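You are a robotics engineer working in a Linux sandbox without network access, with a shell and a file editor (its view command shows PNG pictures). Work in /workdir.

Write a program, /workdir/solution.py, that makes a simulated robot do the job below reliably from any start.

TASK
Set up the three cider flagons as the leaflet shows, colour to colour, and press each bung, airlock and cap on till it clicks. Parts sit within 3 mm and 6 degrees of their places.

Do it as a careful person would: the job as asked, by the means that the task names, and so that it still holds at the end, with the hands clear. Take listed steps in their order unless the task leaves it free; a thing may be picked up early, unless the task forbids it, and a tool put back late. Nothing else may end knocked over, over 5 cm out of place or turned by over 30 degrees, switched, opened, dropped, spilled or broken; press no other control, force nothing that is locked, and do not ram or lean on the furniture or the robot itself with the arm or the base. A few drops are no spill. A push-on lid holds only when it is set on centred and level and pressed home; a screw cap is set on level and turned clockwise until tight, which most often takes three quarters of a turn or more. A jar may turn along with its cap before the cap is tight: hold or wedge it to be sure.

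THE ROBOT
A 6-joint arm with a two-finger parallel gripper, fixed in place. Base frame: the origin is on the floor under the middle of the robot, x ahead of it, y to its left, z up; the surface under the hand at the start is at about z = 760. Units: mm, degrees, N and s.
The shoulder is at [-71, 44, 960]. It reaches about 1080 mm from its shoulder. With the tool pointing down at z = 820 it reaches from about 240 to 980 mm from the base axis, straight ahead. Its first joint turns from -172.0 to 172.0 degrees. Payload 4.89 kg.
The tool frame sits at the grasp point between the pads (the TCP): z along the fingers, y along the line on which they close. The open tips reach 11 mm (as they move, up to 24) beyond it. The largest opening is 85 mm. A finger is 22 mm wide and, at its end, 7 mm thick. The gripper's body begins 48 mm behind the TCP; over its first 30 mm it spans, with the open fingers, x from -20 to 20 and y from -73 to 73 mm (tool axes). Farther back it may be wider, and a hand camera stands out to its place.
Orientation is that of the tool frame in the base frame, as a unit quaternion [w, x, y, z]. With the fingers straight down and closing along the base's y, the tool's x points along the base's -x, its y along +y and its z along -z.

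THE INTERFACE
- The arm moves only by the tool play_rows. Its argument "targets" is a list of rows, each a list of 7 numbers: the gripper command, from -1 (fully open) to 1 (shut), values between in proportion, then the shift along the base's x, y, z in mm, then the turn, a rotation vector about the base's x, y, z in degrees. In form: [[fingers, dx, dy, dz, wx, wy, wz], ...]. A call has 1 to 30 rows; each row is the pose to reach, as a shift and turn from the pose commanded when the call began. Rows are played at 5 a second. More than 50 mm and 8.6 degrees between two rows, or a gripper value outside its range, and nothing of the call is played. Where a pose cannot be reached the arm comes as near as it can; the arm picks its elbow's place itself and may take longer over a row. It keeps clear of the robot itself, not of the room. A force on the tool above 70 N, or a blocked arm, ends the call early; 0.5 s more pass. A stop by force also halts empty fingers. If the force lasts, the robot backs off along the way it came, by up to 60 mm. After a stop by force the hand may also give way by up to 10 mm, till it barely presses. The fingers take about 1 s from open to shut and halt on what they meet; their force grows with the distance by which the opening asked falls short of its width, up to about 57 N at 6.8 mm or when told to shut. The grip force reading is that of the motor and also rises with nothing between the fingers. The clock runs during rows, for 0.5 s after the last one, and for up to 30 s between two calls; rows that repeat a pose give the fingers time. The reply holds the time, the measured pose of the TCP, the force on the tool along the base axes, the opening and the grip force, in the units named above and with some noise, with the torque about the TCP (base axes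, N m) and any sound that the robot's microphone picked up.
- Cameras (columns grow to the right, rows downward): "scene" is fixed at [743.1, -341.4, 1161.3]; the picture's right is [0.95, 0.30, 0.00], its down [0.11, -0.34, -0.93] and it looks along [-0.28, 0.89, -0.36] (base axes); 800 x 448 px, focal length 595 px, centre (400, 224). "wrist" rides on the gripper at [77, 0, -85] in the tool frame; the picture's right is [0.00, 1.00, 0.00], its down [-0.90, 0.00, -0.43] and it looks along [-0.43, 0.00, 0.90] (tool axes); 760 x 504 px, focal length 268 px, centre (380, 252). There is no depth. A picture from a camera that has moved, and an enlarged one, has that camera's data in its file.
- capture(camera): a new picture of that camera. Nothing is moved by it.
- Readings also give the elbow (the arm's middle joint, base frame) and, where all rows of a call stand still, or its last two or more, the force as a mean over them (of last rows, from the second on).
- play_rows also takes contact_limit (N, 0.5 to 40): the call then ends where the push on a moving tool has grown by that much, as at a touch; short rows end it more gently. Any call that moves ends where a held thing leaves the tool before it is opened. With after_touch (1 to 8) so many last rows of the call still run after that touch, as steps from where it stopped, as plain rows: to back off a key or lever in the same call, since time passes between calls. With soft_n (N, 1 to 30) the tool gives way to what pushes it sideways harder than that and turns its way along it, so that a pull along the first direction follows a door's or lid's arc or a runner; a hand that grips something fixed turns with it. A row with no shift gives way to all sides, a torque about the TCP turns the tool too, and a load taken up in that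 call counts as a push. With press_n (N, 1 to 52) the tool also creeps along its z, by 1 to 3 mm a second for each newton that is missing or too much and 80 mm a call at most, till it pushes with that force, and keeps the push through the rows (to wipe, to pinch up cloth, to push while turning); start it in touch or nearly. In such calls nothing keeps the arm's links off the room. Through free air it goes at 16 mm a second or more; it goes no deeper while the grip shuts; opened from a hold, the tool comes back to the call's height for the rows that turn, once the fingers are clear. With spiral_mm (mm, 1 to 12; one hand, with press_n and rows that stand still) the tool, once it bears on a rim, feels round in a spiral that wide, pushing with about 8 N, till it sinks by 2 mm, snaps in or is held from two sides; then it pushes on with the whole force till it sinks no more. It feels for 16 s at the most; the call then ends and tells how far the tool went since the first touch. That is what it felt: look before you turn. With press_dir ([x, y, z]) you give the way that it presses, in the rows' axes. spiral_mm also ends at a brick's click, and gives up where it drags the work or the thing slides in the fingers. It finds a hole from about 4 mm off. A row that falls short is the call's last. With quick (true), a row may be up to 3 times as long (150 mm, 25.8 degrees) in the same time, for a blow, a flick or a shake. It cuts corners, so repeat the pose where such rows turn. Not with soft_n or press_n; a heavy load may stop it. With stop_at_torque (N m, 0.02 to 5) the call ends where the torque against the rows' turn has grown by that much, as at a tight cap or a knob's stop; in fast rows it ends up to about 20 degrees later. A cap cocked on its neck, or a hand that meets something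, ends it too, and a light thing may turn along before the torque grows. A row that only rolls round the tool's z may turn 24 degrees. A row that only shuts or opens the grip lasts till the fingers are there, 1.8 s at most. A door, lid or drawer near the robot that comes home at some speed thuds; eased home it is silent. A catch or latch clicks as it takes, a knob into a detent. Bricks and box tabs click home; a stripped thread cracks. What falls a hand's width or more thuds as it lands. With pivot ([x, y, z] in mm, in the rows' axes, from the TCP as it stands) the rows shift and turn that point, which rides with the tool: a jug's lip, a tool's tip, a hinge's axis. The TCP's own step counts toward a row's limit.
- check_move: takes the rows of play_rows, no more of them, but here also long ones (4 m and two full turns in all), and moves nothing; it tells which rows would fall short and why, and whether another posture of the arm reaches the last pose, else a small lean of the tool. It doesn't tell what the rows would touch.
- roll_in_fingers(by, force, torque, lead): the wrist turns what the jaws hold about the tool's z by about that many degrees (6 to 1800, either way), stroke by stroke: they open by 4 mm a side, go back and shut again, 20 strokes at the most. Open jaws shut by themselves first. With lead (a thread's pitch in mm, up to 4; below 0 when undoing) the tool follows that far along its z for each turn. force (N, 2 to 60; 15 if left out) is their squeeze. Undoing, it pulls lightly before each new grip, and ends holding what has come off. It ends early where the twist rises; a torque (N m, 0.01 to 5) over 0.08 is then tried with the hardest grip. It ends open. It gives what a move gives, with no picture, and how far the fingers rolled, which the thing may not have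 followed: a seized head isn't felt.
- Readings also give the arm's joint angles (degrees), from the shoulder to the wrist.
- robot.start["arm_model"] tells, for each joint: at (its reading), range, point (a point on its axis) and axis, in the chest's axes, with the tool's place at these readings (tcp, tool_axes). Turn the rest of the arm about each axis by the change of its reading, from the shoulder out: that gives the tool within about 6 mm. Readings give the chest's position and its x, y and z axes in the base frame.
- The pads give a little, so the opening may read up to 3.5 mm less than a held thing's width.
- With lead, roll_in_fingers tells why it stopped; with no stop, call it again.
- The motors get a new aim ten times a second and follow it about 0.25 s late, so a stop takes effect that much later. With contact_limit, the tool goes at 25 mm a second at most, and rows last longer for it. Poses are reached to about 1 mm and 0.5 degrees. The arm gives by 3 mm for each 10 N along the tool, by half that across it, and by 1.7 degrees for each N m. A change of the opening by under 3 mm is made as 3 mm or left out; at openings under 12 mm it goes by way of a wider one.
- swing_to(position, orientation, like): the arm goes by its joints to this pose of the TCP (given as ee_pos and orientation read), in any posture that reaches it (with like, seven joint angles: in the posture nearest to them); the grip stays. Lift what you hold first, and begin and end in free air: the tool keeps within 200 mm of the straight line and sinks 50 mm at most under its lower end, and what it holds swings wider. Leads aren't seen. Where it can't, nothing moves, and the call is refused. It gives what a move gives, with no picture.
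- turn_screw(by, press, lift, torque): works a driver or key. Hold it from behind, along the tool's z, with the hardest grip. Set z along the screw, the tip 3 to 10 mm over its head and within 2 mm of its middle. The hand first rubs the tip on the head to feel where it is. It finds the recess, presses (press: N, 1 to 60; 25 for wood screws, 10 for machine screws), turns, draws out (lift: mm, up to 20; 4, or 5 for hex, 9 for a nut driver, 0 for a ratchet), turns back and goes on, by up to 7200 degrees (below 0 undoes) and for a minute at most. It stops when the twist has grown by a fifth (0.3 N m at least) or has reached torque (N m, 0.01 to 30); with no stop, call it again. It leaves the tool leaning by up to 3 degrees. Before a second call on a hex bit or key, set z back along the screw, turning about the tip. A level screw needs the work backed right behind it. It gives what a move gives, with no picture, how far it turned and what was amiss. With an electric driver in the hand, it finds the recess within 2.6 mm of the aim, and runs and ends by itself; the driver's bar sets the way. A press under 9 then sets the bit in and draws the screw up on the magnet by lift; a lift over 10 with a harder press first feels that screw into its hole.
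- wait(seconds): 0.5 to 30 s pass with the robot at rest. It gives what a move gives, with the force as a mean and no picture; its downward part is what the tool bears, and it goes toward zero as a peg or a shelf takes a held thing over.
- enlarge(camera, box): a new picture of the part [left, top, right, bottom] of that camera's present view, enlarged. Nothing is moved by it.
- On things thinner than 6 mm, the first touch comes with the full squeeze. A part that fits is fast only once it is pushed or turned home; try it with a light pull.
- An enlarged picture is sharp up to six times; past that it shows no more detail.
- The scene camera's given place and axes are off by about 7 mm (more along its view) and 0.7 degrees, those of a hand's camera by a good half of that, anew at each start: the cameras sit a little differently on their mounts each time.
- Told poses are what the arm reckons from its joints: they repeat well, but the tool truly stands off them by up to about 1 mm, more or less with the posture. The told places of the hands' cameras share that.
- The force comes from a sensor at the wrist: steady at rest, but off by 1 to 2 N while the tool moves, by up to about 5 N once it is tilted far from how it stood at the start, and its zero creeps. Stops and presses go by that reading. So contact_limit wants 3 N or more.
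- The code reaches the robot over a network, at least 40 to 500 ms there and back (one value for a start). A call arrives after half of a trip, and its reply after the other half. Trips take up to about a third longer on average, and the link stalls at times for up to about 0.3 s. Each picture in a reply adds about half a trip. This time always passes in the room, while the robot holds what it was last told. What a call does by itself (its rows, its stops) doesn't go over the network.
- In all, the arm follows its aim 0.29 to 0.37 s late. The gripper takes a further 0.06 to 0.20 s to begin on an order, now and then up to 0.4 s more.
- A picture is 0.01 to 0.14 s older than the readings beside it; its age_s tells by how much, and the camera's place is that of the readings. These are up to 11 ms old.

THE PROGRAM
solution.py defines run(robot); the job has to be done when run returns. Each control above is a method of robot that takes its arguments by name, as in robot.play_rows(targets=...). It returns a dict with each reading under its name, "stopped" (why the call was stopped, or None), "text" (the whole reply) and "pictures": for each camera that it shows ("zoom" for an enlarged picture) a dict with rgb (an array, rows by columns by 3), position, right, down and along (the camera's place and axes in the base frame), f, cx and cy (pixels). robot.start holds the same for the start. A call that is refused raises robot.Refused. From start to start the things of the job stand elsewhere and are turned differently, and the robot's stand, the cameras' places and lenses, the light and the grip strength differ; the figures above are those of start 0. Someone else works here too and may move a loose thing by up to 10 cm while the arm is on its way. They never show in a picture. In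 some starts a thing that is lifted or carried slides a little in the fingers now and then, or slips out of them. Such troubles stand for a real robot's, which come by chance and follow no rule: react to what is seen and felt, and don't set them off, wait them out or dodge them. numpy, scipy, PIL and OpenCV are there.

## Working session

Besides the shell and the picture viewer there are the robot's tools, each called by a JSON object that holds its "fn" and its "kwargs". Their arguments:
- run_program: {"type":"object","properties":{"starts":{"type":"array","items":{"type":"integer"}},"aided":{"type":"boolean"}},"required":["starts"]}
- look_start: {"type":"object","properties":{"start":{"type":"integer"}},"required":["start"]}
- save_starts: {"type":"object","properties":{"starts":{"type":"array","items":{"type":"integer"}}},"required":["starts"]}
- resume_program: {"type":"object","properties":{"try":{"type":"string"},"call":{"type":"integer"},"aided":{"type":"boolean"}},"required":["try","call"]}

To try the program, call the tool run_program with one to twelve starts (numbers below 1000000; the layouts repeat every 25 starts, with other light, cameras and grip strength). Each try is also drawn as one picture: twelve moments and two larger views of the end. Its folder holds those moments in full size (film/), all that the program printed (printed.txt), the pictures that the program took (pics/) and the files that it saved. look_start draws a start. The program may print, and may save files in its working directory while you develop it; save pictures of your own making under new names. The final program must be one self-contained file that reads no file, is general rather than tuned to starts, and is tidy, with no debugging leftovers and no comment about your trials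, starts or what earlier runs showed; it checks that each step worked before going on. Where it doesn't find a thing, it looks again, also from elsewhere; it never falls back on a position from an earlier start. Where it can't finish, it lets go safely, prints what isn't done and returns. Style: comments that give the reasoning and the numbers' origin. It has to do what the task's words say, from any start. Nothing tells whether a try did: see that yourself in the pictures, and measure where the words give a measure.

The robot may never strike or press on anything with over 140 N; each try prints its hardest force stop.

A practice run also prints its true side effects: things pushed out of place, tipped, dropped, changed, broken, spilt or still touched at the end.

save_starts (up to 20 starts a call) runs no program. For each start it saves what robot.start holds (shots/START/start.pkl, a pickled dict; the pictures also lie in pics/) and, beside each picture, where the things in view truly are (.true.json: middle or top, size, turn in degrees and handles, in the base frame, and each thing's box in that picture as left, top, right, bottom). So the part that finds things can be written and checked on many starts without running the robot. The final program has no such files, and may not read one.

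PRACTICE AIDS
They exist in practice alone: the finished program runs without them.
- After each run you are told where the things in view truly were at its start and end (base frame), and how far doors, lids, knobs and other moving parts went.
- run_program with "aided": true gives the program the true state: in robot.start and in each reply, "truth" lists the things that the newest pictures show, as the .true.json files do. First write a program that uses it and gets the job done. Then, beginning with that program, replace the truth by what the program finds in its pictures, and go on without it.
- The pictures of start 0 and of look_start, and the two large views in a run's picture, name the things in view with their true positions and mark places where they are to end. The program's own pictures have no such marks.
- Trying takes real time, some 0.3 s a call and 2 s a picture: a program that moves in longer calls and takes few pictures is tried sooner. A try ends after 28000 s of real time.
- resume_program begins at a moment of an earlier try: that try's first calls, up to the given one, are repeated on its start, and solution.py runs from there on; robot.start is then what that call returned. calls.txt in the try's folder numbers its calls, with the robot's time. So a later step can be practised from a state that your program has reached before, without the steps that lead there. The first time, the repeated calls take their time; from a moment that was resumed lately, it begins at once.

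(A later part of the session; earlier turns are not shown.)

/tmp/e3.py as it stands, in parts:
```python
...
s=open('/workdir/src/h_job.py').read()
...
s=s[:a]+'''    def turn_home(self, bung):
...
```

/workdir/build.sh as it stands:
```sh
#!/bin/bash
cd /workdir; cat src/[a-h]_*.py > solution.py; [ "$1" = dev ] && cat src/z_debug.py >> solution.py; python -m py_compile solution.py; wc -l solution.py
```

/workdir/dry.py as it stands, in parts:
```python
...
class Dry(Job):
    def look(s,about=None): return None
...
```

```bash
cd /workdir; cat src/c_see.py; cat summ.py
```

```text
# ------------------------------------------------------------------------------------------
# Pictures
# ------------------------------------------------------------------------------------------


def ramp(x, low, high):
    return np.clip((x - low) / (high - low), 0.0, 1.0)


def log_colour(rgb):
    """Logarithms turn shading and colour cast into mere offsets; the 4 damps noise in the dark."""
    return np.log(np.asarray(rgb, np.float32) + 4.0)


def greenish(logs):
    red, green, blue = np.moveaxis(logs, -1, 0)
    return (green - red > 0.08) & (green > blue) & (green > np.log(44.0))


# How surely a pixel has each paint, from a = log(red/green), b = log(blue/green) and the log of
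# its brightness, all counted from the green mat's. Each ramp lies between what the paint shows
# under glare and what the nearest other paint shows. Typical (a, b, brightness): red (1.1, 0, 0.6),
# yellow (0.4, -0.9, 0.9), blue (-0.2, 0.5, 0.4), wood (0.5, -0.4, 0.3), white (0.2, 0.2, 0.7).
PAINTS = {
    "red": lambda a, b, v: np.minimum(ramp(a, 0.4, 0.7), ramp(a + b, 0.4, 0.7)),
    "yellow": lambda a, b, v: np.minimum(ramp(0.5 * v - 2 * a - b, -0.12, 0.15), ramp(a, 0.1, 0.3))
    * ramp(-b, 0.15, 0.35),
    "blue": lambda a, b, v: np.minimum(ramp(b - a, 0.2, 0.5), ramp(b, 0.15, 0.35)),
    "wood": lambda a, b, v: np.minimum(ramp(a - b, 0.2, 0.55), ramp(a + b, 0.65, 0.45)),
    "white": lambda a, b, v: ramp(v, 0.05, 0.35) * ramp(np.hypot(a - 0.2, b - 0.17), 0.24, 0.12),
    "mat": lambda a, b, v: ramp(np.hypot(a, b), 0.22, 0.1) * ramp(v, 0.5, 0.35) * ramp(v, -1.3, -0.9),
}


class Camera:
    """What all pictures of one camera share: the mat's colour, and how far the camera truly
    sits off its told place (a shift and a turn in its own axes)."""

    def __init__(self):
        self.mount = np.zeros(6)
        self.mat = None

    def learn_mat(self, pictures):
        logs = np.vstack([log_colour(rgb)[::3, ::3].reshape(-1, 3) for rgb in pictures])
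        logs = logs[greenish(logs)]
        if len(logs) < 300:
            raise Trouble("the green work mat is not in view")
        self.mat = np.median(logs, axis=0)


class View:
    def __init__(self, picture, camera, hand=None):
        self.camera, self.hand = camera, hand
        self.rgb = np.asarray(picture["rgb"], np.uint8)
        self.told = (np.array(picture["position"], float),
                     np.column_stack([picture["right"], picture["down"], picture["along"]]))
        self.f, self.centre = picture["f"], np.array([picture["cx"], picture["cy"]], float)
        self.size = np.array(self.rgb.shape[1::-1])
        self.maps = {}

    @property
    def pose(self):
        return compose(self.told, (self.camera.mount[:3], turn(self.camera.mount[3:])))

    def project(self, points):
        origin, axes = self.pose
        seen = (np.asarray(points) - origin) @ axes
        depth = seen[..., 2]
        return self.centre + self.f * seen[..., :2] / np.maximum(depth, 1.0)[..., None], depth

    def rays(self, pixels):
        """Directions through pixels, scaled to a depth of 1."""
        flat = (np.asarray(pixels, float) - self.centre) / self.f
        return np.concatenate([flat, np.ones_like(flat[..., :1])], axis=-1) @ self.pose[1].T

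    def on_level(self, pixels, z):
        origin, rays = self.pose[0], self.rays(pixels)
        return origin + rays * ((z - origin[2]) / rays[..., 2:])

    def map(self, name):
        """One paint's share in each pixel, or "clear": where the hand does not hide the room."""
        if name not in self.maps:
            if name == "clear":
                self.maps[name] = self._clear_of_hand()
            else:
                logs = log_colour(cv2.GaussianBlur(self.rgb, (0, 0), 0.6)) - self.camera.mat
                red, green, blue = np.moveaxis(logs, -1, 0)
                share = PAINTS[name](red - green, blue - green, logs.max(axis=-1))
                self.maps[name] = share.astype(np.float32)
        return self.maps[name]

    def _clear_of_hand(self):
        step = 4
        pixels = step * (np.moveaxis(np.indices(self.size // step).T, 2, 2) + 0.5)
        hidden = np.zeros(pixels.shape[:2], bool)
        if self.hand:
            origin = self.hand.local(self.pose[0])
            rays = self.rays(pixels.reshape(-1, 2)) @ self.hand.pose[1]
            for piece in self.hand.pieces:
                if piece.paint == "hand":
                    hidden |= np.isfinite(piece.entry(origin, rays)).reshape(hidden.shape)
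        # A rim of 0.6 degrees allows for the camera's mount.
        hidden = ndimage.binary_dilation(hidden, iterations=int(self.f * 0.01 / step) + 1)
        return cv2.resize(np.float32(~hidden), self.size, interpolation=cv2.INTER_NEAREST)

    def sample(self, image, pixels):
        """The image (or the map of that name) between its pixels; 0 outside it."""
        image = self.map(image) if isinstance(image, str) else image
        grid = np.float32(pixels - 0.5).reshape(-1, 2)
        width = 1000
        padded = np.resize(grid, (len(grid) // width + 1, width, 2))
        values = cv2.remap(image, padded, None, cv2.INTER_LINEAR)
        return values.reshape(-1, *image.shape[2:])[:len(grid)].reshape(pixels.shape[:-1] + image.shape[2:])

    def hidden(self, points, things):
        """Which points lie behind one of the things, by more than a millimetre."""
        origin = self.pose[0]
        lengths = np.linalg.norm(points - origin, axis=1)
        return self.first_hit((points - origin) / lengths[:, None], things) < lengths - 1.0

    def first_hit(self, directions, things, paint=None):
        """How far along each unit direction the first piece (of that paint) is met."""
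        origin, distance = self.pose[0], np.full(len(directions), np.inf)
        for thing in things:
            near = np.linalg.norm(np.cross(directions, thing.middle - origin), axis=1) < thing.size
            for piece in thing.pieces if near.any() else ():
                if paint in (None, thing.paint(piece)):
                    met = piece.entry(thing.local(origin), directions[near] @ thing.pose[1])
                    distance[near] = np.minimum(distance[near], met)
        return distance


def outline(view, thing, others=(), count=48):
    """Where the thing's paints should end in a view, one entry to a paint and piece:
    (paint, points in the room, their pixels, outward normals, mm to a pixel)."""
    found = []
    for piece in thing.pieces:
        paint, corners = thing.paint(piece), thing.world(piece.points)
        pixels, depth = view.project(corners)
        if paint not in PAINTS or depth.min() < 20:
            continue
        order = cv2.convexHull(np.float32(pixels), returnPoints=False)[:, 0]
        order = np.append(order, order[0])
        sides = np.diff(pixels[order], axis=0)
        lengths = np.linalg.norm(sides, axis=1)
        run = np.append(0.0, np.cumsum(lengths))
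        number = int(np.clip(run[-1] / 2, 8, count))
        marks = (np.arange(number) + 0.5) * run[-1] / number
        side = np.searchsorted(run, marks) - 1
        share = ((marks - run[side]) / lengths[side])[:, None]
        points = (1 - share) * corners[order[side]] + share * corners[order[side + 1]]
        normals = sides[side, ::-1] * [1, -1] / lengths[side, None]
        pixels, depth = view.project(points)
        scale = depth / view.f
        # No edge shows where something stands in front, or where the same paint goes on behind.
        beside = view.rays(pixels + normals * np.maximum(1.5, 0.8 / scale)[:, None])
        beside /= np.linalg.norm(beside, axis=1, keepdims=True)
        company = [thing, *others]
        keep = (view.sample("clear", pixels) > 0.99) & np.isinf(view.first_hit(beside, company, paint))
        keep &= view.first_hit(beside, company) > np.linalg.norm(points - view.pose[0], axis=1) - 6.0
        if keep.any():
            found.append((paint, points[keep], pixels[keep], normals[keep], scale[keep]))
    return found


def find_edges(view, paint, pixels, normals, reach, fade):
    """How many pixels along each normal the paint ends, within `reach` pixels, and where such an
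    end was found at all. Gloss mirrors the room near an outline, so the paint may fade `fade`
    pixels early; the edge itself is where the colour changes most."""
    step = max(0.8, reach / 10)
    half, back = int(np.ceil(reach / step)), int(fade / step)
    offsets = step * np.arange(-half - 3 - back, half + 4)
    line = pixels[:, None] + offsets[:, None] * normals[:, None]
    share, colours = view.sample(paint, line), view.sample(view.rgb, line).astype(float)

    def windows(values, length):
        return np.lib.stride_tricks.sliding_window_view(values, length, axis=1)

    inside = windows(share, back + 2).max(axis=2)[:, :2 * half + 1]
    outside = windows(share[:, back + 5:], 2).mean(axis=2)
    logs = windows(log_colour(colours[:, back:]), 7)
    change = logs @ np.array([0.2, 0.4, 0.4, 0, -0.4, -0.4, -0.2])
    change = np.linalg.norm(change - 0.6 * change.mean(axis=2, keepdims=True), axis=2)
    strength = change * inside * (1 - 0.8 * outside)
    strength *= windows(view.sample("clear", line[:, back:]), 7).min(axis=2) > 0.99
    offsets = offsets[back + 3:-3]
    best = np.argmax(strength * (1 - 0.4 * np.abs(offsets) / reach), axis=1)
    rows = np.arange(len(best))
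    # The blur mixes the two colours evenly about the true edge, which places it between pixels.
    colours = colours[rows[:, None], back + best[:, None] + np.arange(7)]
    inner, outer = colours[:, :1], colours[:, -1:]
    mix = np.sum((colours - outer) * (inner - outer), axis=2) / (np.sum((inner - outer) ** 2, axis=2) + 1)
    offset = offsets[best] + step * (np.clip(mix, 0, 1).sum(axis=1) - 3.5)
    return offset, (strength[rows, best] > 0.08) & ((inside - outside)[rows, best] > 0.25)


def fade_of(thing):
    """How far inside its outline a thing's colour shows for sure: glaze mirrors more than plastic."""
    return 5.0 if thing.kind == "flagon" else 2.0


# The spread of the hand camera's mount, as described (mm, degrees), and of the table's level.
MOUNT_AND_LEVEL = np.array([4.0, 4.0, 4.0, 0.4, 0.4, 0.4, 20.0])


def fit(things, views, others=(), reaches=(8, 5, 3, 2, 1.5), calibrate=False, axes=np.eye(3)):
    """Moves things, within their freedom along `axes`, till their outlines lie on the edges in
    the views; these are sought within each of the `reaches` (mm) in turn. With `calibrate` the
    camera's mount and the table's level are found as well. Returns the share of each thing's
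    visible outline that was matched."""
    camera, size = views[0].camera, 6 * len(things) + 7
    spread = np.concatenate([thing.freedom for thing in things] + [MOUNT_AND_LEVEL * calibrate])
    moved = np.zeros(size)                             # so far, in units of the spread
    moved[-7:-1] = camera.mount / MOUNT_AND_LEVEL[:6] * calibrate
    for reach in reaches:
        rows, errors, sigmas = [np.zeros((0, size))], [[]], [[]]
        matched, total = np.zeros(len(things)), np.full(len(things), 4.0)
        for view, (index, thing) in product(views, enumerate(things)):
            origin, eye = view.pose
            rest = [other for other in (*things, *others) if other is not thing]
            for paint, points, pixels, normals, scale in outline(view, thing, rest):
                offset, ok = find_edges(view, paint, pixels, normals, max(reach / scale.mean(), 1.5),
                                        fade_of(thing) / scale.mean())
                sigma = np.maximum(0.35 * scale, 0.3)  # a third of a pixel, or the shapes' own error
                matched[index] += np.sum(ok & (np.abs(offset) * scale < 3 * sigma))
                total[index] += len(ok)
                # The way in which each point has to move to shift its edge by 1 mm.
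                slope = -np.sum(normals * (pixels - view.centre), axis=1) / view.f
                way = np.column_stack([normals, slope]) @ eye.T
                row = np.zeros((len(ok), size))
                row[:, 6 * index:6 * index + 6] = np.hstack(
                    [way @ axes, np.radians(np.cross(points - thing.middle, way)) @ axes])
                row[:, -7:] = np.hstack(
                    [-way @ eye, -np.radians(np.cross(points - origin, way)) @ eye, way[:, 2:]])
                rows.append(row[ok])
                errors.append((offset * scale)[ok])
                sigmas.append(sigma[ok])
        rows, errors, sigmas = np.vstack(rows) * spread, np.concatenate(errors), np.concatenate(sigmas)
        step = np.zeros(size)
        for width in (reach, reach / 2, reach / 4, reach / 8):       # ever stricter with outliers
            misfit = (errors - rows @ step) / np.maximum(width, 2 * sigmas)
            # Neighbouring edge points err alike: eight of them count as one.
            weighted = rows.T / (8 * sigmas ** 2 * (1 + misfit ** 2) ** 2)
            step = np.linalg.solve(weighted @ rows + np.eye(size), weighted @ errors - moved)
        moved += step
        step *= spread
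        camera.mount += step[-7:-1]
        for index, thing in enumerate(things):
            shift, spin = step[6 * index:6 * index + 6].reshape(2, 3) @ axes.T
            pivot, spin = thing.middle, turn(spin)
            thing.pose = (pivot + spin @ (thing.pose[0] - pivot) + shift + UP * step[-1],
                          spin @ thing.pose[1])
    return matched / total


def refit(thing, views, others, reach, axes=np.eye(3)):
    """Fits a thing whose pose may well be right already. A wide search can stray to the edge of
    a glare, so it counts only where it matches clearly more than a narrow one."""
    wide = thing.at(thing.pose)
    matched = fit([thing], views, others, (2, 1.5, 1.5), axes=axes)[0]
    more = fit([wide], views, others, (reach, 0.6 * reach, 2.5, 1.5, 1.5), axes=axes)[0]
    if more > matched + 0.03:
        thing.pose, matched = wide.pose, more
    return matched
"""Per try: end state from the logged truth (aided runs)."""
import re,glob,sys
for f in sorted(glob.glob(f'runs/{sys.argv[1]}*/say.txt')):
    L=open(f).read().splitlines()
    st=[l for l in L if '  stack ' in l and 'astray' in l][-3:]
    print(f[5:-8],[(re.search(r'astray (\S+)',l)[1],(re.search(r'label (\S+)',l) or '  ')[1],(re.search(r'bungrel (\S+)',l) or '  ')[1]) for l in st],
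          'stops',sum('passed its limit' in l for l in L),'pops',sum('pop' in l for l in L),L[-1][-22:])
```

```bash
cd /workdir; cat src/d_find.py
```

```text
# ------------------------------------------------------------------------------------------
# Finding things
# ------------------------------------------------------------------------------------------

TABLE_GUESS = 745.0      # a little under the "about 760" of the description; measured once seen


class Plan:
    """A square grid over the table, on which the views are laid as if seen from above."""

    def __init__(self, middle, half, cell):
        self.cell, self.count = cell, 2 * int(half / cell) + 1
        self.corner = np.array(middle[:2]) - cell * (self.count // 2)

    def place(self, rows, columns, z):
        x, y = self.corner[0] + self.cell * columns, self.corner[1] + self.cell * rows
        return np.stack([x, y, np.broadcast_to(z, np.shape(x))], axis=-1)

    def points(self, z):
        return self.place(*np.indices((self.count, self.count)), z)

    def cells(self, points):
        """(column, row) of each point, unrounded."""
        return (points[..., :2] - self.corner) / self.cell

    def paint(self, views, paint, z, without=()):
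        """The paint's mean share at the level z, over the views in which each cell is seen."""
        points, share, seen = self.points(z), 0.0, 0.3
        for view in views:
            pixels, depth = view.project(points)
            clear = view.sample(view.map("clear") * ~silhouettes(view, without), pixels) * (depth > 0)
            share, seen = share + clear * view.sample(paint, pixels), seen + clear
        return np.float32(share / seen)

    def best_place(self, patches, yaws):
        """Where a pattern of patches (map, weight, x range, y range) fits best: score, x, y, yaw."""
        middle, best = self.count // 2, (-np.inf,)
        for yaw in yaws:
            spin = cv2.getRotationMatrix2D((middle, middle), float(yaw), 1.0)
            score = 0.0
            for image, weight, xs, ys in patches:
                box = [max(1, round((high - low) / self.cell)) for low, high in (xs, ys)]
                shift = [[0, 0, np.mean(xs) / self.cell], [0, 0, np.mean(ys) / self.cell]]
                score = score + weight * cv2.blur(cv2.warpAffine(image, spin - shift, image.shape), box)
            row, column = np.unravel_index(np.argmax(score), score.shape)
            if score[row, column] > best[0]:
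                column_row = cv2.invertAffineTransform(spin) @ [column, row, 1]
                best = (score[row, column], *(self.corner + self.cell * column_row), yaw)
        return best


def silhouettes(view, things, rim=2):
    """The pixels that the things cover, with a rim of so many more."""
    mask = np.zeros(view.rgb.shape[:2], np.uint8)
    for thing in things:
        for piece in thing.pieces:
            pixels, depth = view.project(thing.world(piece.points))
            if depth.max() > 20:
                corners = np.int32(np.clip(pixels[depth > 20], -3e4, 3e4))
                cv2.fillConvexPoly(mask, cv2.convexHull(corners), 1)
    return cv2.dilate(mask, np.ones((2 * rim + 1, 2 * rim + 1), np.uint8)) > 0


def frame_of(x0, x1, y0, y1, gap, width):
    """Four strips that frame a rectangle."""
    near, far = gap, gap + width
    return [((x0, x1), (y0 - far, y0 - near)), ((x0, x1), (y1 + near, y1 + far)),
            ((x0 - far, x0 - near), (y0, y1)), ((x1 + near, x1 + far), (y0, y1))]


def mat_outline(mask):
    """The convex outline of the largest patch of a mask, filled: the mat and all that is on it."""
    count, patches, stats, _ = cv2.connectedComponentsWithStats(
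        cv2.morphologyEx(np.uint8(mask), cv2.MORPH_OPEN, np.ones((3, 3), np.uint8)))
    if count < 2:
        raise Trouble("the green work mat is not in view")
    largest = patches == 1 + np.argmax(stats[1:, cv2.CC_STAT_AREA])
    filled = np.zeros(mask.shape, np.uint8)
    return cv2.fillConvexPoly(filled, cv2.convexHull(cv2.findNonZero(np.uint8(largest))), 1) > 0


def places_to_search(view):
    """From the scene picture: the spot with most coloured things, then spots all over the mat."""
    mat = mat_outline(view.map("mat") > 0.5)
    coloured = mat & (np.max([view.map(colour) for colour in COLOURS], axis=0) > 0.8)
    places = []
    for mask in (coloured, mat):
        points = view.on_level(np.argwhere(mask)[:, ::-1], TABLE_GUESS + 15)
        points = points[np.hypot(points[:, 0], points[:, 1]) < 1200]         # the arm's reach
        if mask is coloured and len(points):
            places.append(np.median(points, axis=0))
        for point in points[::97] if mask is mat else ():
            if all(np.linalg.norm(point - place) > 300 for place in places):
                places.append(point)
    return places


def find_tray(views, near):
    """A wooden slab with three coloured labels along one edge. Returns it and them, or None."""
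    plan, found = Plan(near, 600, 5), []
    for level in TABLE_GUESS + np.array([0, -30, 30]):
        wood = plan.paint(views, "wood", level + 15)
        coloured = sum(plan.paint(views, colour, level + 6) for colour in COLOURS)
        patches = [(wood, 1.0, (-160, 160), (-55, 55))]
        patches += [(wood, -0.25, *strip) for strip in frame_of(-165, 165, -80, 58, 8, 15)]
        patches += [(coloured, 0.4, (x - 30, x + 30), (-78, -62)) for x in WELL_PITCH * np.arange(-1, 2)]
        found.append((*plan.best_place(patches, range(0, 360, 3)), level))
    score, x, y, yaw, level = max(found)
    if score < 1.1:                                    # a bare board scores 1 at the most
        return None
    tray, labels = Thing("tray", None, (np.array([x, y, level]), turn(UP * yaw))), []
    for x in WELL_PITCH * np.arange(-1, 2):
        spots = tray.world([(x + dx, -70 + dy, 6) for dx in range(-30, 31, 6) for dy in (-6, 0, 6)])
        shares = [sum(view.sample(c, view.project(spots)[0]).mean() for view in views) for c in COLOURS]
        labels.append((shares, (tray.world([x, -70, 6]), tray.pose[1])))
    order = max(permutations(range(3)), key=lambda o: sum(l[0][i] for l, i in zip(labels, o)))
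    return [tray] + [Thing("label", COLOURS[i], pose) for (_, pose), i in zip(labels, order)]


def find_stand(views, tray, others):
    """The small wooden stand for the airlocks, which is only in the way."""
    level = tray.pose[0][2]
    plan = Plan(tray.pose[0], 420, 4)
    wood = plan.paint(views, "wood", level + 8, without=[tray, *others])
    patches = [(wood, 1.0, (-20, 20), (-78, 78))]
    patches += [(wood, -0.4, *strip) for strip in frame_of(-22, 22, -80, 80, 8, 12)]
    score, x, y, yaw = plan.best_place(patches, range(0, 180, 3))
    return Thing("stand", None, (np.array([x, y, level]), turn(UP * yaw))) if score > 0.4 else None


def find_leaflet(views, tray):
    """The white board that faces the tray from behind, by its foot line on the mat."""
    level = tray.pose[0][2]
    plan = Plan(tray.pose[0], 480, 5)
    white, mat = plan.paint(views, "white", level + 3), plan.paint(views, "mat", level + 3)
    far = np.float32(np.linalg.norm(plan.points(level) - tray.pose[0], axis=2) / 1000)
    patches = [(white, 1.0, (-205, 205), (0, 20)), (mat, 0.6, (-205, 205), (-20, 0)),
               (mat, -1.0, (-205, 205), (5, 60)), (far, -1.0, (0, 5), (0, 5)),
               (white, -0.3, (-230, -210), (0, 20)), (white, -0.3, (210, 230), (0, 20))]
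    score, x, y, yaw = plan.best_place(patches, heading_of(tray.pose[1][:, 0]) + np.arange(-45, 46, 2))
    return Thing("leaflet", None, (np.array([x, y, level]), turn(UP * yaw))) if score > 0.4 else None


# The height along each part of the middle of its colour.
COLOUR_MIDDLE = {"flagon": 95.0, "bung": 16.0, "airlock": 26.0, "cap": 6.5}


def resting_ways(kind):
    """The ways in which a part can rest: (axis, height of its colour's middle, handicap).
    The unusual ways have a handicap, so that they win only where they clearly fit better."""
    middle, airlock = COLOUR_MIDDLE[kind], kind == "airlock"
    ways = [(UP, middle, 0.0)]
    if kind == "flagon":
        return ways
    if kind != "cap":                                  # a cap's outline is the same either way up
        ways.append((-UP, LENGTH[kind] - middle, 0.03 if airlock else 0.08))
    step = 20 if airlock else 45
    return ways + [(heading(a), RADIUS[kind], 0.0 if airlock else 0.1) for a in range(0, 360, step)]


def support(thing, views, others, shifts=np.zeros((1, 3))):
    """How well the views bear the thing out, from 0 to 1, for each shift: its paints should be
    there just inside its outline and gone just outside."""
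    agreed, count = np.zeros(len(shifts)), 8.0
    for view in views:
        moves = view.project(thing.middle + shifts)[0] - view.project(thing.middle)[0]
        for paint, _, pixels, normals, scale in outline(view, thing, others, count=24):
            spots = pixels + moves[:, None]
            rim, inside, outside = (
                view.sample(paint, spots + side * normals * np.maximum(mm / scale, least)[:, None])
                for side, mm, least in ((-1, 1.0, 0.6), (-1, fade_of(thing), 1.5), (1, 2.0, 1.5)))
            agreed += np.sum(np.maximum(rim, inside) * (1 - outside), axis=1)
            count += len(pixels)
    return agreed / count


def settle(part, ground, tilt, height):
    """A part that stands upright and on the ground, within that tilt and height, does so exactly.
    That leaves a fit only its place to find. Airlocks rest in too many ways for this."""
    spot = part.world(UP * COLOUR_MIDDLE[part.kind]) * [1, 1, 0]
    spot[2] = ground.depth(spot, 0)
    part.freedom = LOOSE
    upright = angle_between(part.axis, UP) < tilt and abs(spot[2] - part.pose[0][2]) < height
    if upright and part.kind != "airlock":
        part.pose = spot, shortest_turn(part.axis, UP) @ part.pose[1]
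        part.freedom = STANDING * [1, 1, 1, 1, 1, 0]
    return part


def turned_over(part):
    """The part the other way up, with the cylinder for the pads in the same place."""
    pivot = part.world(UP * np.mean(GRIPPED[part.kind][:2]))
    return part.at(twisted(part.pose, pivot, 180, part.pose[1][:, 0]))


def shows_hollow(cap, views):
    """Whether a cap's upper face is the open one, a bright rim round a darker hollow. In the
    logarithm of their brightness these differ by 0.5 or more, on the closed face by under 0.1."""
    rings = np.array([[radius * heading(a) for a in range(0, 360, 10)] for radius in (18.3, 12.5)])
    rings = cap.world(rings + UP * LENGTH["cap"] * (cap.axis[2] > 0))
    shades = [log_colour(view.sample(view.rgb, view.project(rings)[0])).mean(axis=-1) for view in views]
    return np.mean([np.median(rim - inner) for rim, inner in shades]) > 0.22


def right_way_up(part, views, others, ground):
    """Seen from above, a cap or a bung on its head has nearly the outline of an upright one.
    A bung is told by which of the two ways would rest on the ground."""
    def worth(guess):
        ends = guess.world(np.outer([0, LENGTH[part.kind]], UP))
        return support(guess, views, others)[0] - min(0.02 * abs(ground.depth(ends, 0).max()), 0.3)

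    if part.kind == "cap" and abs(part.axis[2]) > 0.7 and shows_hollow(part, views) == (part.axis[2] > 0):
        return turned_over(part)
    if part.kind != "bung":
        return part
    other = turned_over(part)
    refit(other, views, others, 3)
    return max(part, other, key=worth)


def find_parts(colour, kinds, views, table, others):
    """The parts of those kinds in one colour, as far as they are seen: {kind: thing}.
    Every spot where the views agree on the colour is tried with every kind in every way."""
    large, plan, level = "flagon" in kinds, table.coarse, table.level
    ground = table.relief([thing for thing in others if thing.kind in ("tray", "stand")], clutter=False)
    known = [thing for thing in others if thing.kind == "leaflet" or thing.colour == colour]
    share = np.max([plan.paint(views, colour, level + z, without=known)
                    for z in ((95,) if large else (14, 26, 40))], axis=0)
    share = cv2.GaussianBlur(share, (0, 0), (20 if large else 6) / plan.cell) * table.on_mat
    peaks = np.argwhere((share > 0.1) & (share == ndimage.maximum_filter(share, 7)))
    peaks = sorted(peaks, key=lambda peak: -share[tuple(peak)])[:3 + 2 * len(kinds)]
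    span = np.arange(-9, 10, 3) * (2 if large else 1)
    shifts = np.array([(x, y, z) for x in span for y in span for z in (0, 6, 13, 20)], float)

    def doubt(thing, shifts=np.zeros((1, 3))):
        """A part can neither float nor lie inside the wood; 4 mm are allowed for error."""
        corners = thing.world(np.vstack([piece.points[::3] for piece in thing.pieces]))
        sunk = ground.depth(corners + shifts[:, None], 0).max(axis=1)
        return np.clip(0.02 * (np.where(sunk < 0, -sunk, sunk / 3) - 4), 0, 0.2)

    choices = {}
    for kind in kinds:
        tried = []
        for peak in peaks:
            guesses = []
            for axis, height, handicap in resting_ways(kind):
                point = plan.place(*peak, level + height) - COLOUR_MIDDLE[kind] * axis
                thing = Thing(kind, colour, (point, axes_about(axis)))
                scores = support(thing, views, others, shifts) - doubt(thing, shifts) - handicap
                guesses.append((scores.max(), handicap, shifted(thing.pose, shifts[scores.argmax()])))
            tried += sorted(guesses, key=lambda guess: -guess[0])[:2]
        choices[kind] = [(0.3, None)]                  # under this score a part counts as not seen
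        for _, handicap, pose in sorted(tried, key=lambda guess: -guess[0])[:7]:
            thing = Thing(kind, colour, pose)
            thing.freedom = LOOSE * (1 if kind == "airlock" else np.array([1, 1, 1, 0.3, 0.3, 1]))
            fit([thing], views, others, reaches=(6, 4, 3, 2))
            score = support(thing, views, others)[0] - doubt(thing)[0] - handicap
            choices[kind].append((score, settle(thing, ground, 15, 9)))

    def worth(choice):
        spots = [thing.world(UP * COLOUR_MIDDLE[thing.kind]) for _, thing in choice if thing]
        apart = all(np.linalg.norm(a - b) > 20 for a, b in combinations(spots, 2))
        return sum(score for score, _ in choice) if apart else -np.inf

    best = max(product(*choices.values()), key=worth)
    return {thing.kind: thing for _, thing in best if thing}


def fit_in_fingers(part, view, gap, others):
    """The held part's pose in the view. It can only slide and swivel in the plane of the pads."""
    axes, pinch = view.hand.pose[1], part.world(UP * np.mean(GRIPPED[part.kind][:2]))
    across = axes[:, 1] @ part.pose[1]
    squash = np.outer(across, across) * (part.kind == "bung") * max(0.0, 1 - (gap + 1) / GRIPPED["bung"][2])
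    near = Thing(part.kind, part.colour, part.pose,
                 [Piece(piece.paint, piece.points - piece.points @ squash) for piece in part.pieces])
    near.freedom = IN_FINGERS
    shifts = np.array(list(product(range(-18, 19, 3), [0], (-3, 0, 3)))) @ axes.T
    guesses = []
    for swivel, slide in product(range(-90, 91, 10), (-9, 0, 9, 18)):
        guess = near.at(shifted(twisted(part.pose, pinch, swivel, axes[:, 1]), slide * axes[:, 2]))
        scores = support(guess, [view], others, shifts) - abs(swivel) / 900 - abs(slide) / 400
        guesses.append((scores.max(), guess.at(shifted(guess.pose, shifts[scores.argmax()]))))
    # Little of a held part's outline shows, and hardly any before things of its own colours. So it
    # stays as it was unless half of that matches, and a far pose has to match clearly better.
    found = [(0.48, part), (refit(near, [view], others, 6, axes), near)]
    for _, far in sorted(guesses, key=lambda guess: -guess[0])[:4]:
        far.freedom = IN_FINGERS * [3, 1, 3, 1, 3, 1]
        found.append((refit(far, [view], others, 5, axes) - 0.2, far))
    return max(found, key=lambda pair: pair[0])[1].pose


def read_label(flagon, views, others):
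    """Turns the flagon's first axis to its label, a paler patch 84 degrees wide from 32 to 61 mm
    up. Where no view shows it, that is to the side least seen. Returns how surely, from 0 to 1,
    the patch and one of its ends were seen."""
    outward = np.array([heading(a) for a in range(360)])
    heights = np.array([27, 29, 34, 36, 40, 45, 50, 57, 59, 64, 66], float)
    skin = flagon.world(RADIUS["flagon"] * outward + heights[:, None, None] * UP)
    inside, rising = np.zeros(360), np.zeros(360)
    for view in views:
        pixels, depth = view.project(skin)
        toward = view.pose[0] - skin[5]
        facing = np.sum(toward * (outward @ flagon.pose[1].T), axis=1) / np.linalg.norm(toward, axis=1)
        # Views count fully where they are square enough and finer than 1 mm to a pixel.
        weight = ramp(facing, 0.2, 0.55) * np.minimum(view.f / np.maximum(depth[5], 1.0), 1.0)
        weight *= view.sample("clear", pixels).min(axis=0) * ~view.hidden(skin[0], others)
        # Paper and glaze differ most in blue, by 0.15 to 0.3 in its logarithm.
        blue = log_colour(view.sample(view.rgb, pixels))[..., 2]
        paler = np.minimum(blue[2:4].mean(axis=0) - blue[:2].mean(axis=0) + 0.03,
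                           blue[7:9].mean(axis=0) - blue[9:].mean(axis=0) - 0.03)
        inside += weight * np.clip(paler / 0.1 - 0.5, -0.5, 1.0)
        step = ndimage.correlate1d(blue[2:9], [-0.5, -0.5, 0, 0.5, 0.5], mode="wrap")
        rising += weight * np.clip(np.median(step, axis=0) / 0.1, -2.0, 2.0)
    ends = np.roll(rising, 42), -np.roll(rising, -42)
    score = ndimage.uniform_filter1d(inside, 85, mode="wrap") + 0.1 * sum(ends)
    best = int(np.argmax(ndimage.gaussian_filter1d(score, 1.0, mode="wrap")))
    flagon.pose = flagon.pose[0], flagon.pose[1] @ turn(UP * best)
    return min(1.0, 2 * score[best], max(ends[0][best], ends[1][best]) / 1.5)
```

```bash
cd /workdir; cat > t22.py <<'E'
p='src/a_base.py'; s=open(p).read()
doc='''"""Sets up the three cider flagons as the leaflet shows them.

The leaflet's steps: each flagon goes into the tray's well of its colour with its label to the front,
then the bungs go into the flagons, the airlocks into the bungs and the caps onto the airlocks.

The hand's camera surveys the table, and a model of each thing is fitted to its outline in the
pictures. Parts that lie in a well, or that can't be fitted from where they lie, are first laid on
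a free spot. Each part is looked at again before it is taken and once it is in the fingers, set in
by touch, and pressed home with the fingertips. It counts as fitted only when its click has been
heard and it stands at the right height. A step that fails is begun anew from a fresh look.
"""

'''
if not s.startswith('"""'): open(p,'w').write(doc+s)
E
python t22.py; ./build.sh; cat dev.py | head -20; (timeout 560 python dry.py 17 14 16 4 > dry_a.txt 2>&1 &  timeout 560 python dry.py 0 9 2 8 > dry_b.txt 2>&1; wait); cat dry_a.txt dry_b.txt
```

```text
2199 solution.py
import glob,time,pickle,sys
for f in sorted(glob.glob('/workdir/src/[a-h]_*.py')): exec(compile(open(f).read(),f,'exec'))
from tools import mont,sv,load
np.set_printoptions(precision=2,suppress=True,linewidth=220)
def mkview(p,cam):
    return View(p,cam,Thing('hand',None,(p['tcp'],p['R']),hand_shape(round(min(p['gap'],85)))) if p['cam']!='scene' else None)
def survey(i):
    log,truth=sv(i); cam=Camera(); ps=[p for p in log if p['cam']=='wrist']
    cam.learn_mat([p['rgb'] for p in ps]); return [mkview(p,cam) for p in ps],truth,log
def draw(view,things,zoom=1,others=None):
    im=cv2.resize(view.rgb,None,fx=zoom,fy=zoom,interpolation=cv2.INTER_CUBIC)
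    for t in things:
        for paint,P,uv,n,s in outline(view,t,[o for o in (others or things) if o is not t]):
            for u in uv: cv2.circle(im,(int(u[0]*zoom*16-8),int(u[1]*zoom*16-8)),16,(255,255,255) if paint!='white' else (255,0,255),-1,cv2.LINE_AA,4)
    return im
def paints(view):
    o=np.zeros(view.rgb.shape,np.float32)
    for k,c in dict(mat=(0,70,0),wood=(110,70,30),white=(170,170,170),red=(255,0,0),yellow=(255,255,0),blue=(0,80,255)).items():
        m=view.map(k)[...,None]; o=o*(1-m)+m*c
    return np.uint8(o*(.4+.6*view.map('clear')[...,None])+40*(1-view.map('clear')[...,None]))
== 17 []
   UNREACHABLE [  16.3 -561.8 1120. ] ['inspect', 'close_views', 'face', 'go']
   UNREACHABLE [  16.3 -561.8 1120. ] ['inspect', 'close_views', 'face', 'go']
   UNREACHABLE [  16.3 -561.8 1120. ] ['inspect', 'close_views', 'face', 'go']
   UNREACHABLE [  35.88 -564.76 1120.  ] ['inspect', 'close_views', 'face', 'go']
All three flagons are set up.
   ra:2 rc:13 ya:7 yc:4 rf:0 yf:0 bf:2 rb:5 yb:2 bb:2 ra:8 ya:5 ba:8 rc:8 yc:5 bc:5 cpu 106
== 14 []
All three flagons are set up.
   ra:2 rc:6 rb:2 yc:5 rf:0 yf:0 bf:0 rb:2 yb:5 bb:4 ra:6 ya:7 ba:7 rc:5 yc:5 bc:5 cpu 163
== 16 []
All three flagons are set up.
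   rc:5 ya:3 bb:1 rf:0 yf:0 bf:4 rb:7 yb:2 bb:3 ra:8 ya:5 ba:7 rc:5 yc:7 bc:7 cpu 141
== 4 []
All three flagons are set up.
   bc:2 rf:0 yf:1 bf:0 rb:2 yb:2 bb:2 ra:5 ya:6 ba:8 rc:5 yc:5 bc:5 cpu 45
== 0 []
All three flagons are set up.
   ya:4 ba:8 rf:0 yf:0 bf:0 rb:2 yb:2 bb:2 ra:5 ya:4 ba:5 rc:5 yc:5 bc:5 cpu 51
== 9 []
All three flagons are set up.
   rb:1 ra:9 ya:3 rf:0 yf:3 bf:0 rb:2 yb:2 bb:2 ra:4 ya:4 ba:9 rc:5 yc:5 bc:5 cpu 49
== 2 []
All three flagons are set up.
   ra:3 ya:9 rf:0 yf:7 bf:1 rb:2 yb:2 bb:4 L15 L15 L15 L15 ra:5 L15 ya:5 L15 ba:8 L15 rc:7 L15 yc:7 L15 bc:7 L15 cpu 55
== 8 [('yellow', 'flagon')]
Trying again: search
Trying again: search
Trying again: search
Trying again: search
Trying again: search
Trying again: search
Trying again: search
Trying again: search
Trying again: search
Trying again: search
Not done: the yellow flagon is not in place; the yellow bung is not in place; the yellow airlock is not in place; the yellow cap is not in place.
   ya:2 ba:9 rf:1 bf:0 rb:2 bb:2 ra:4 L15 ba:4 L15 rc:7 L15 bc:7 L15 cpu 36
```

```bash
cd /workdir; ./build.sh; cp solution.py old/final_v1.py
```

```text
2199 solution.py
```

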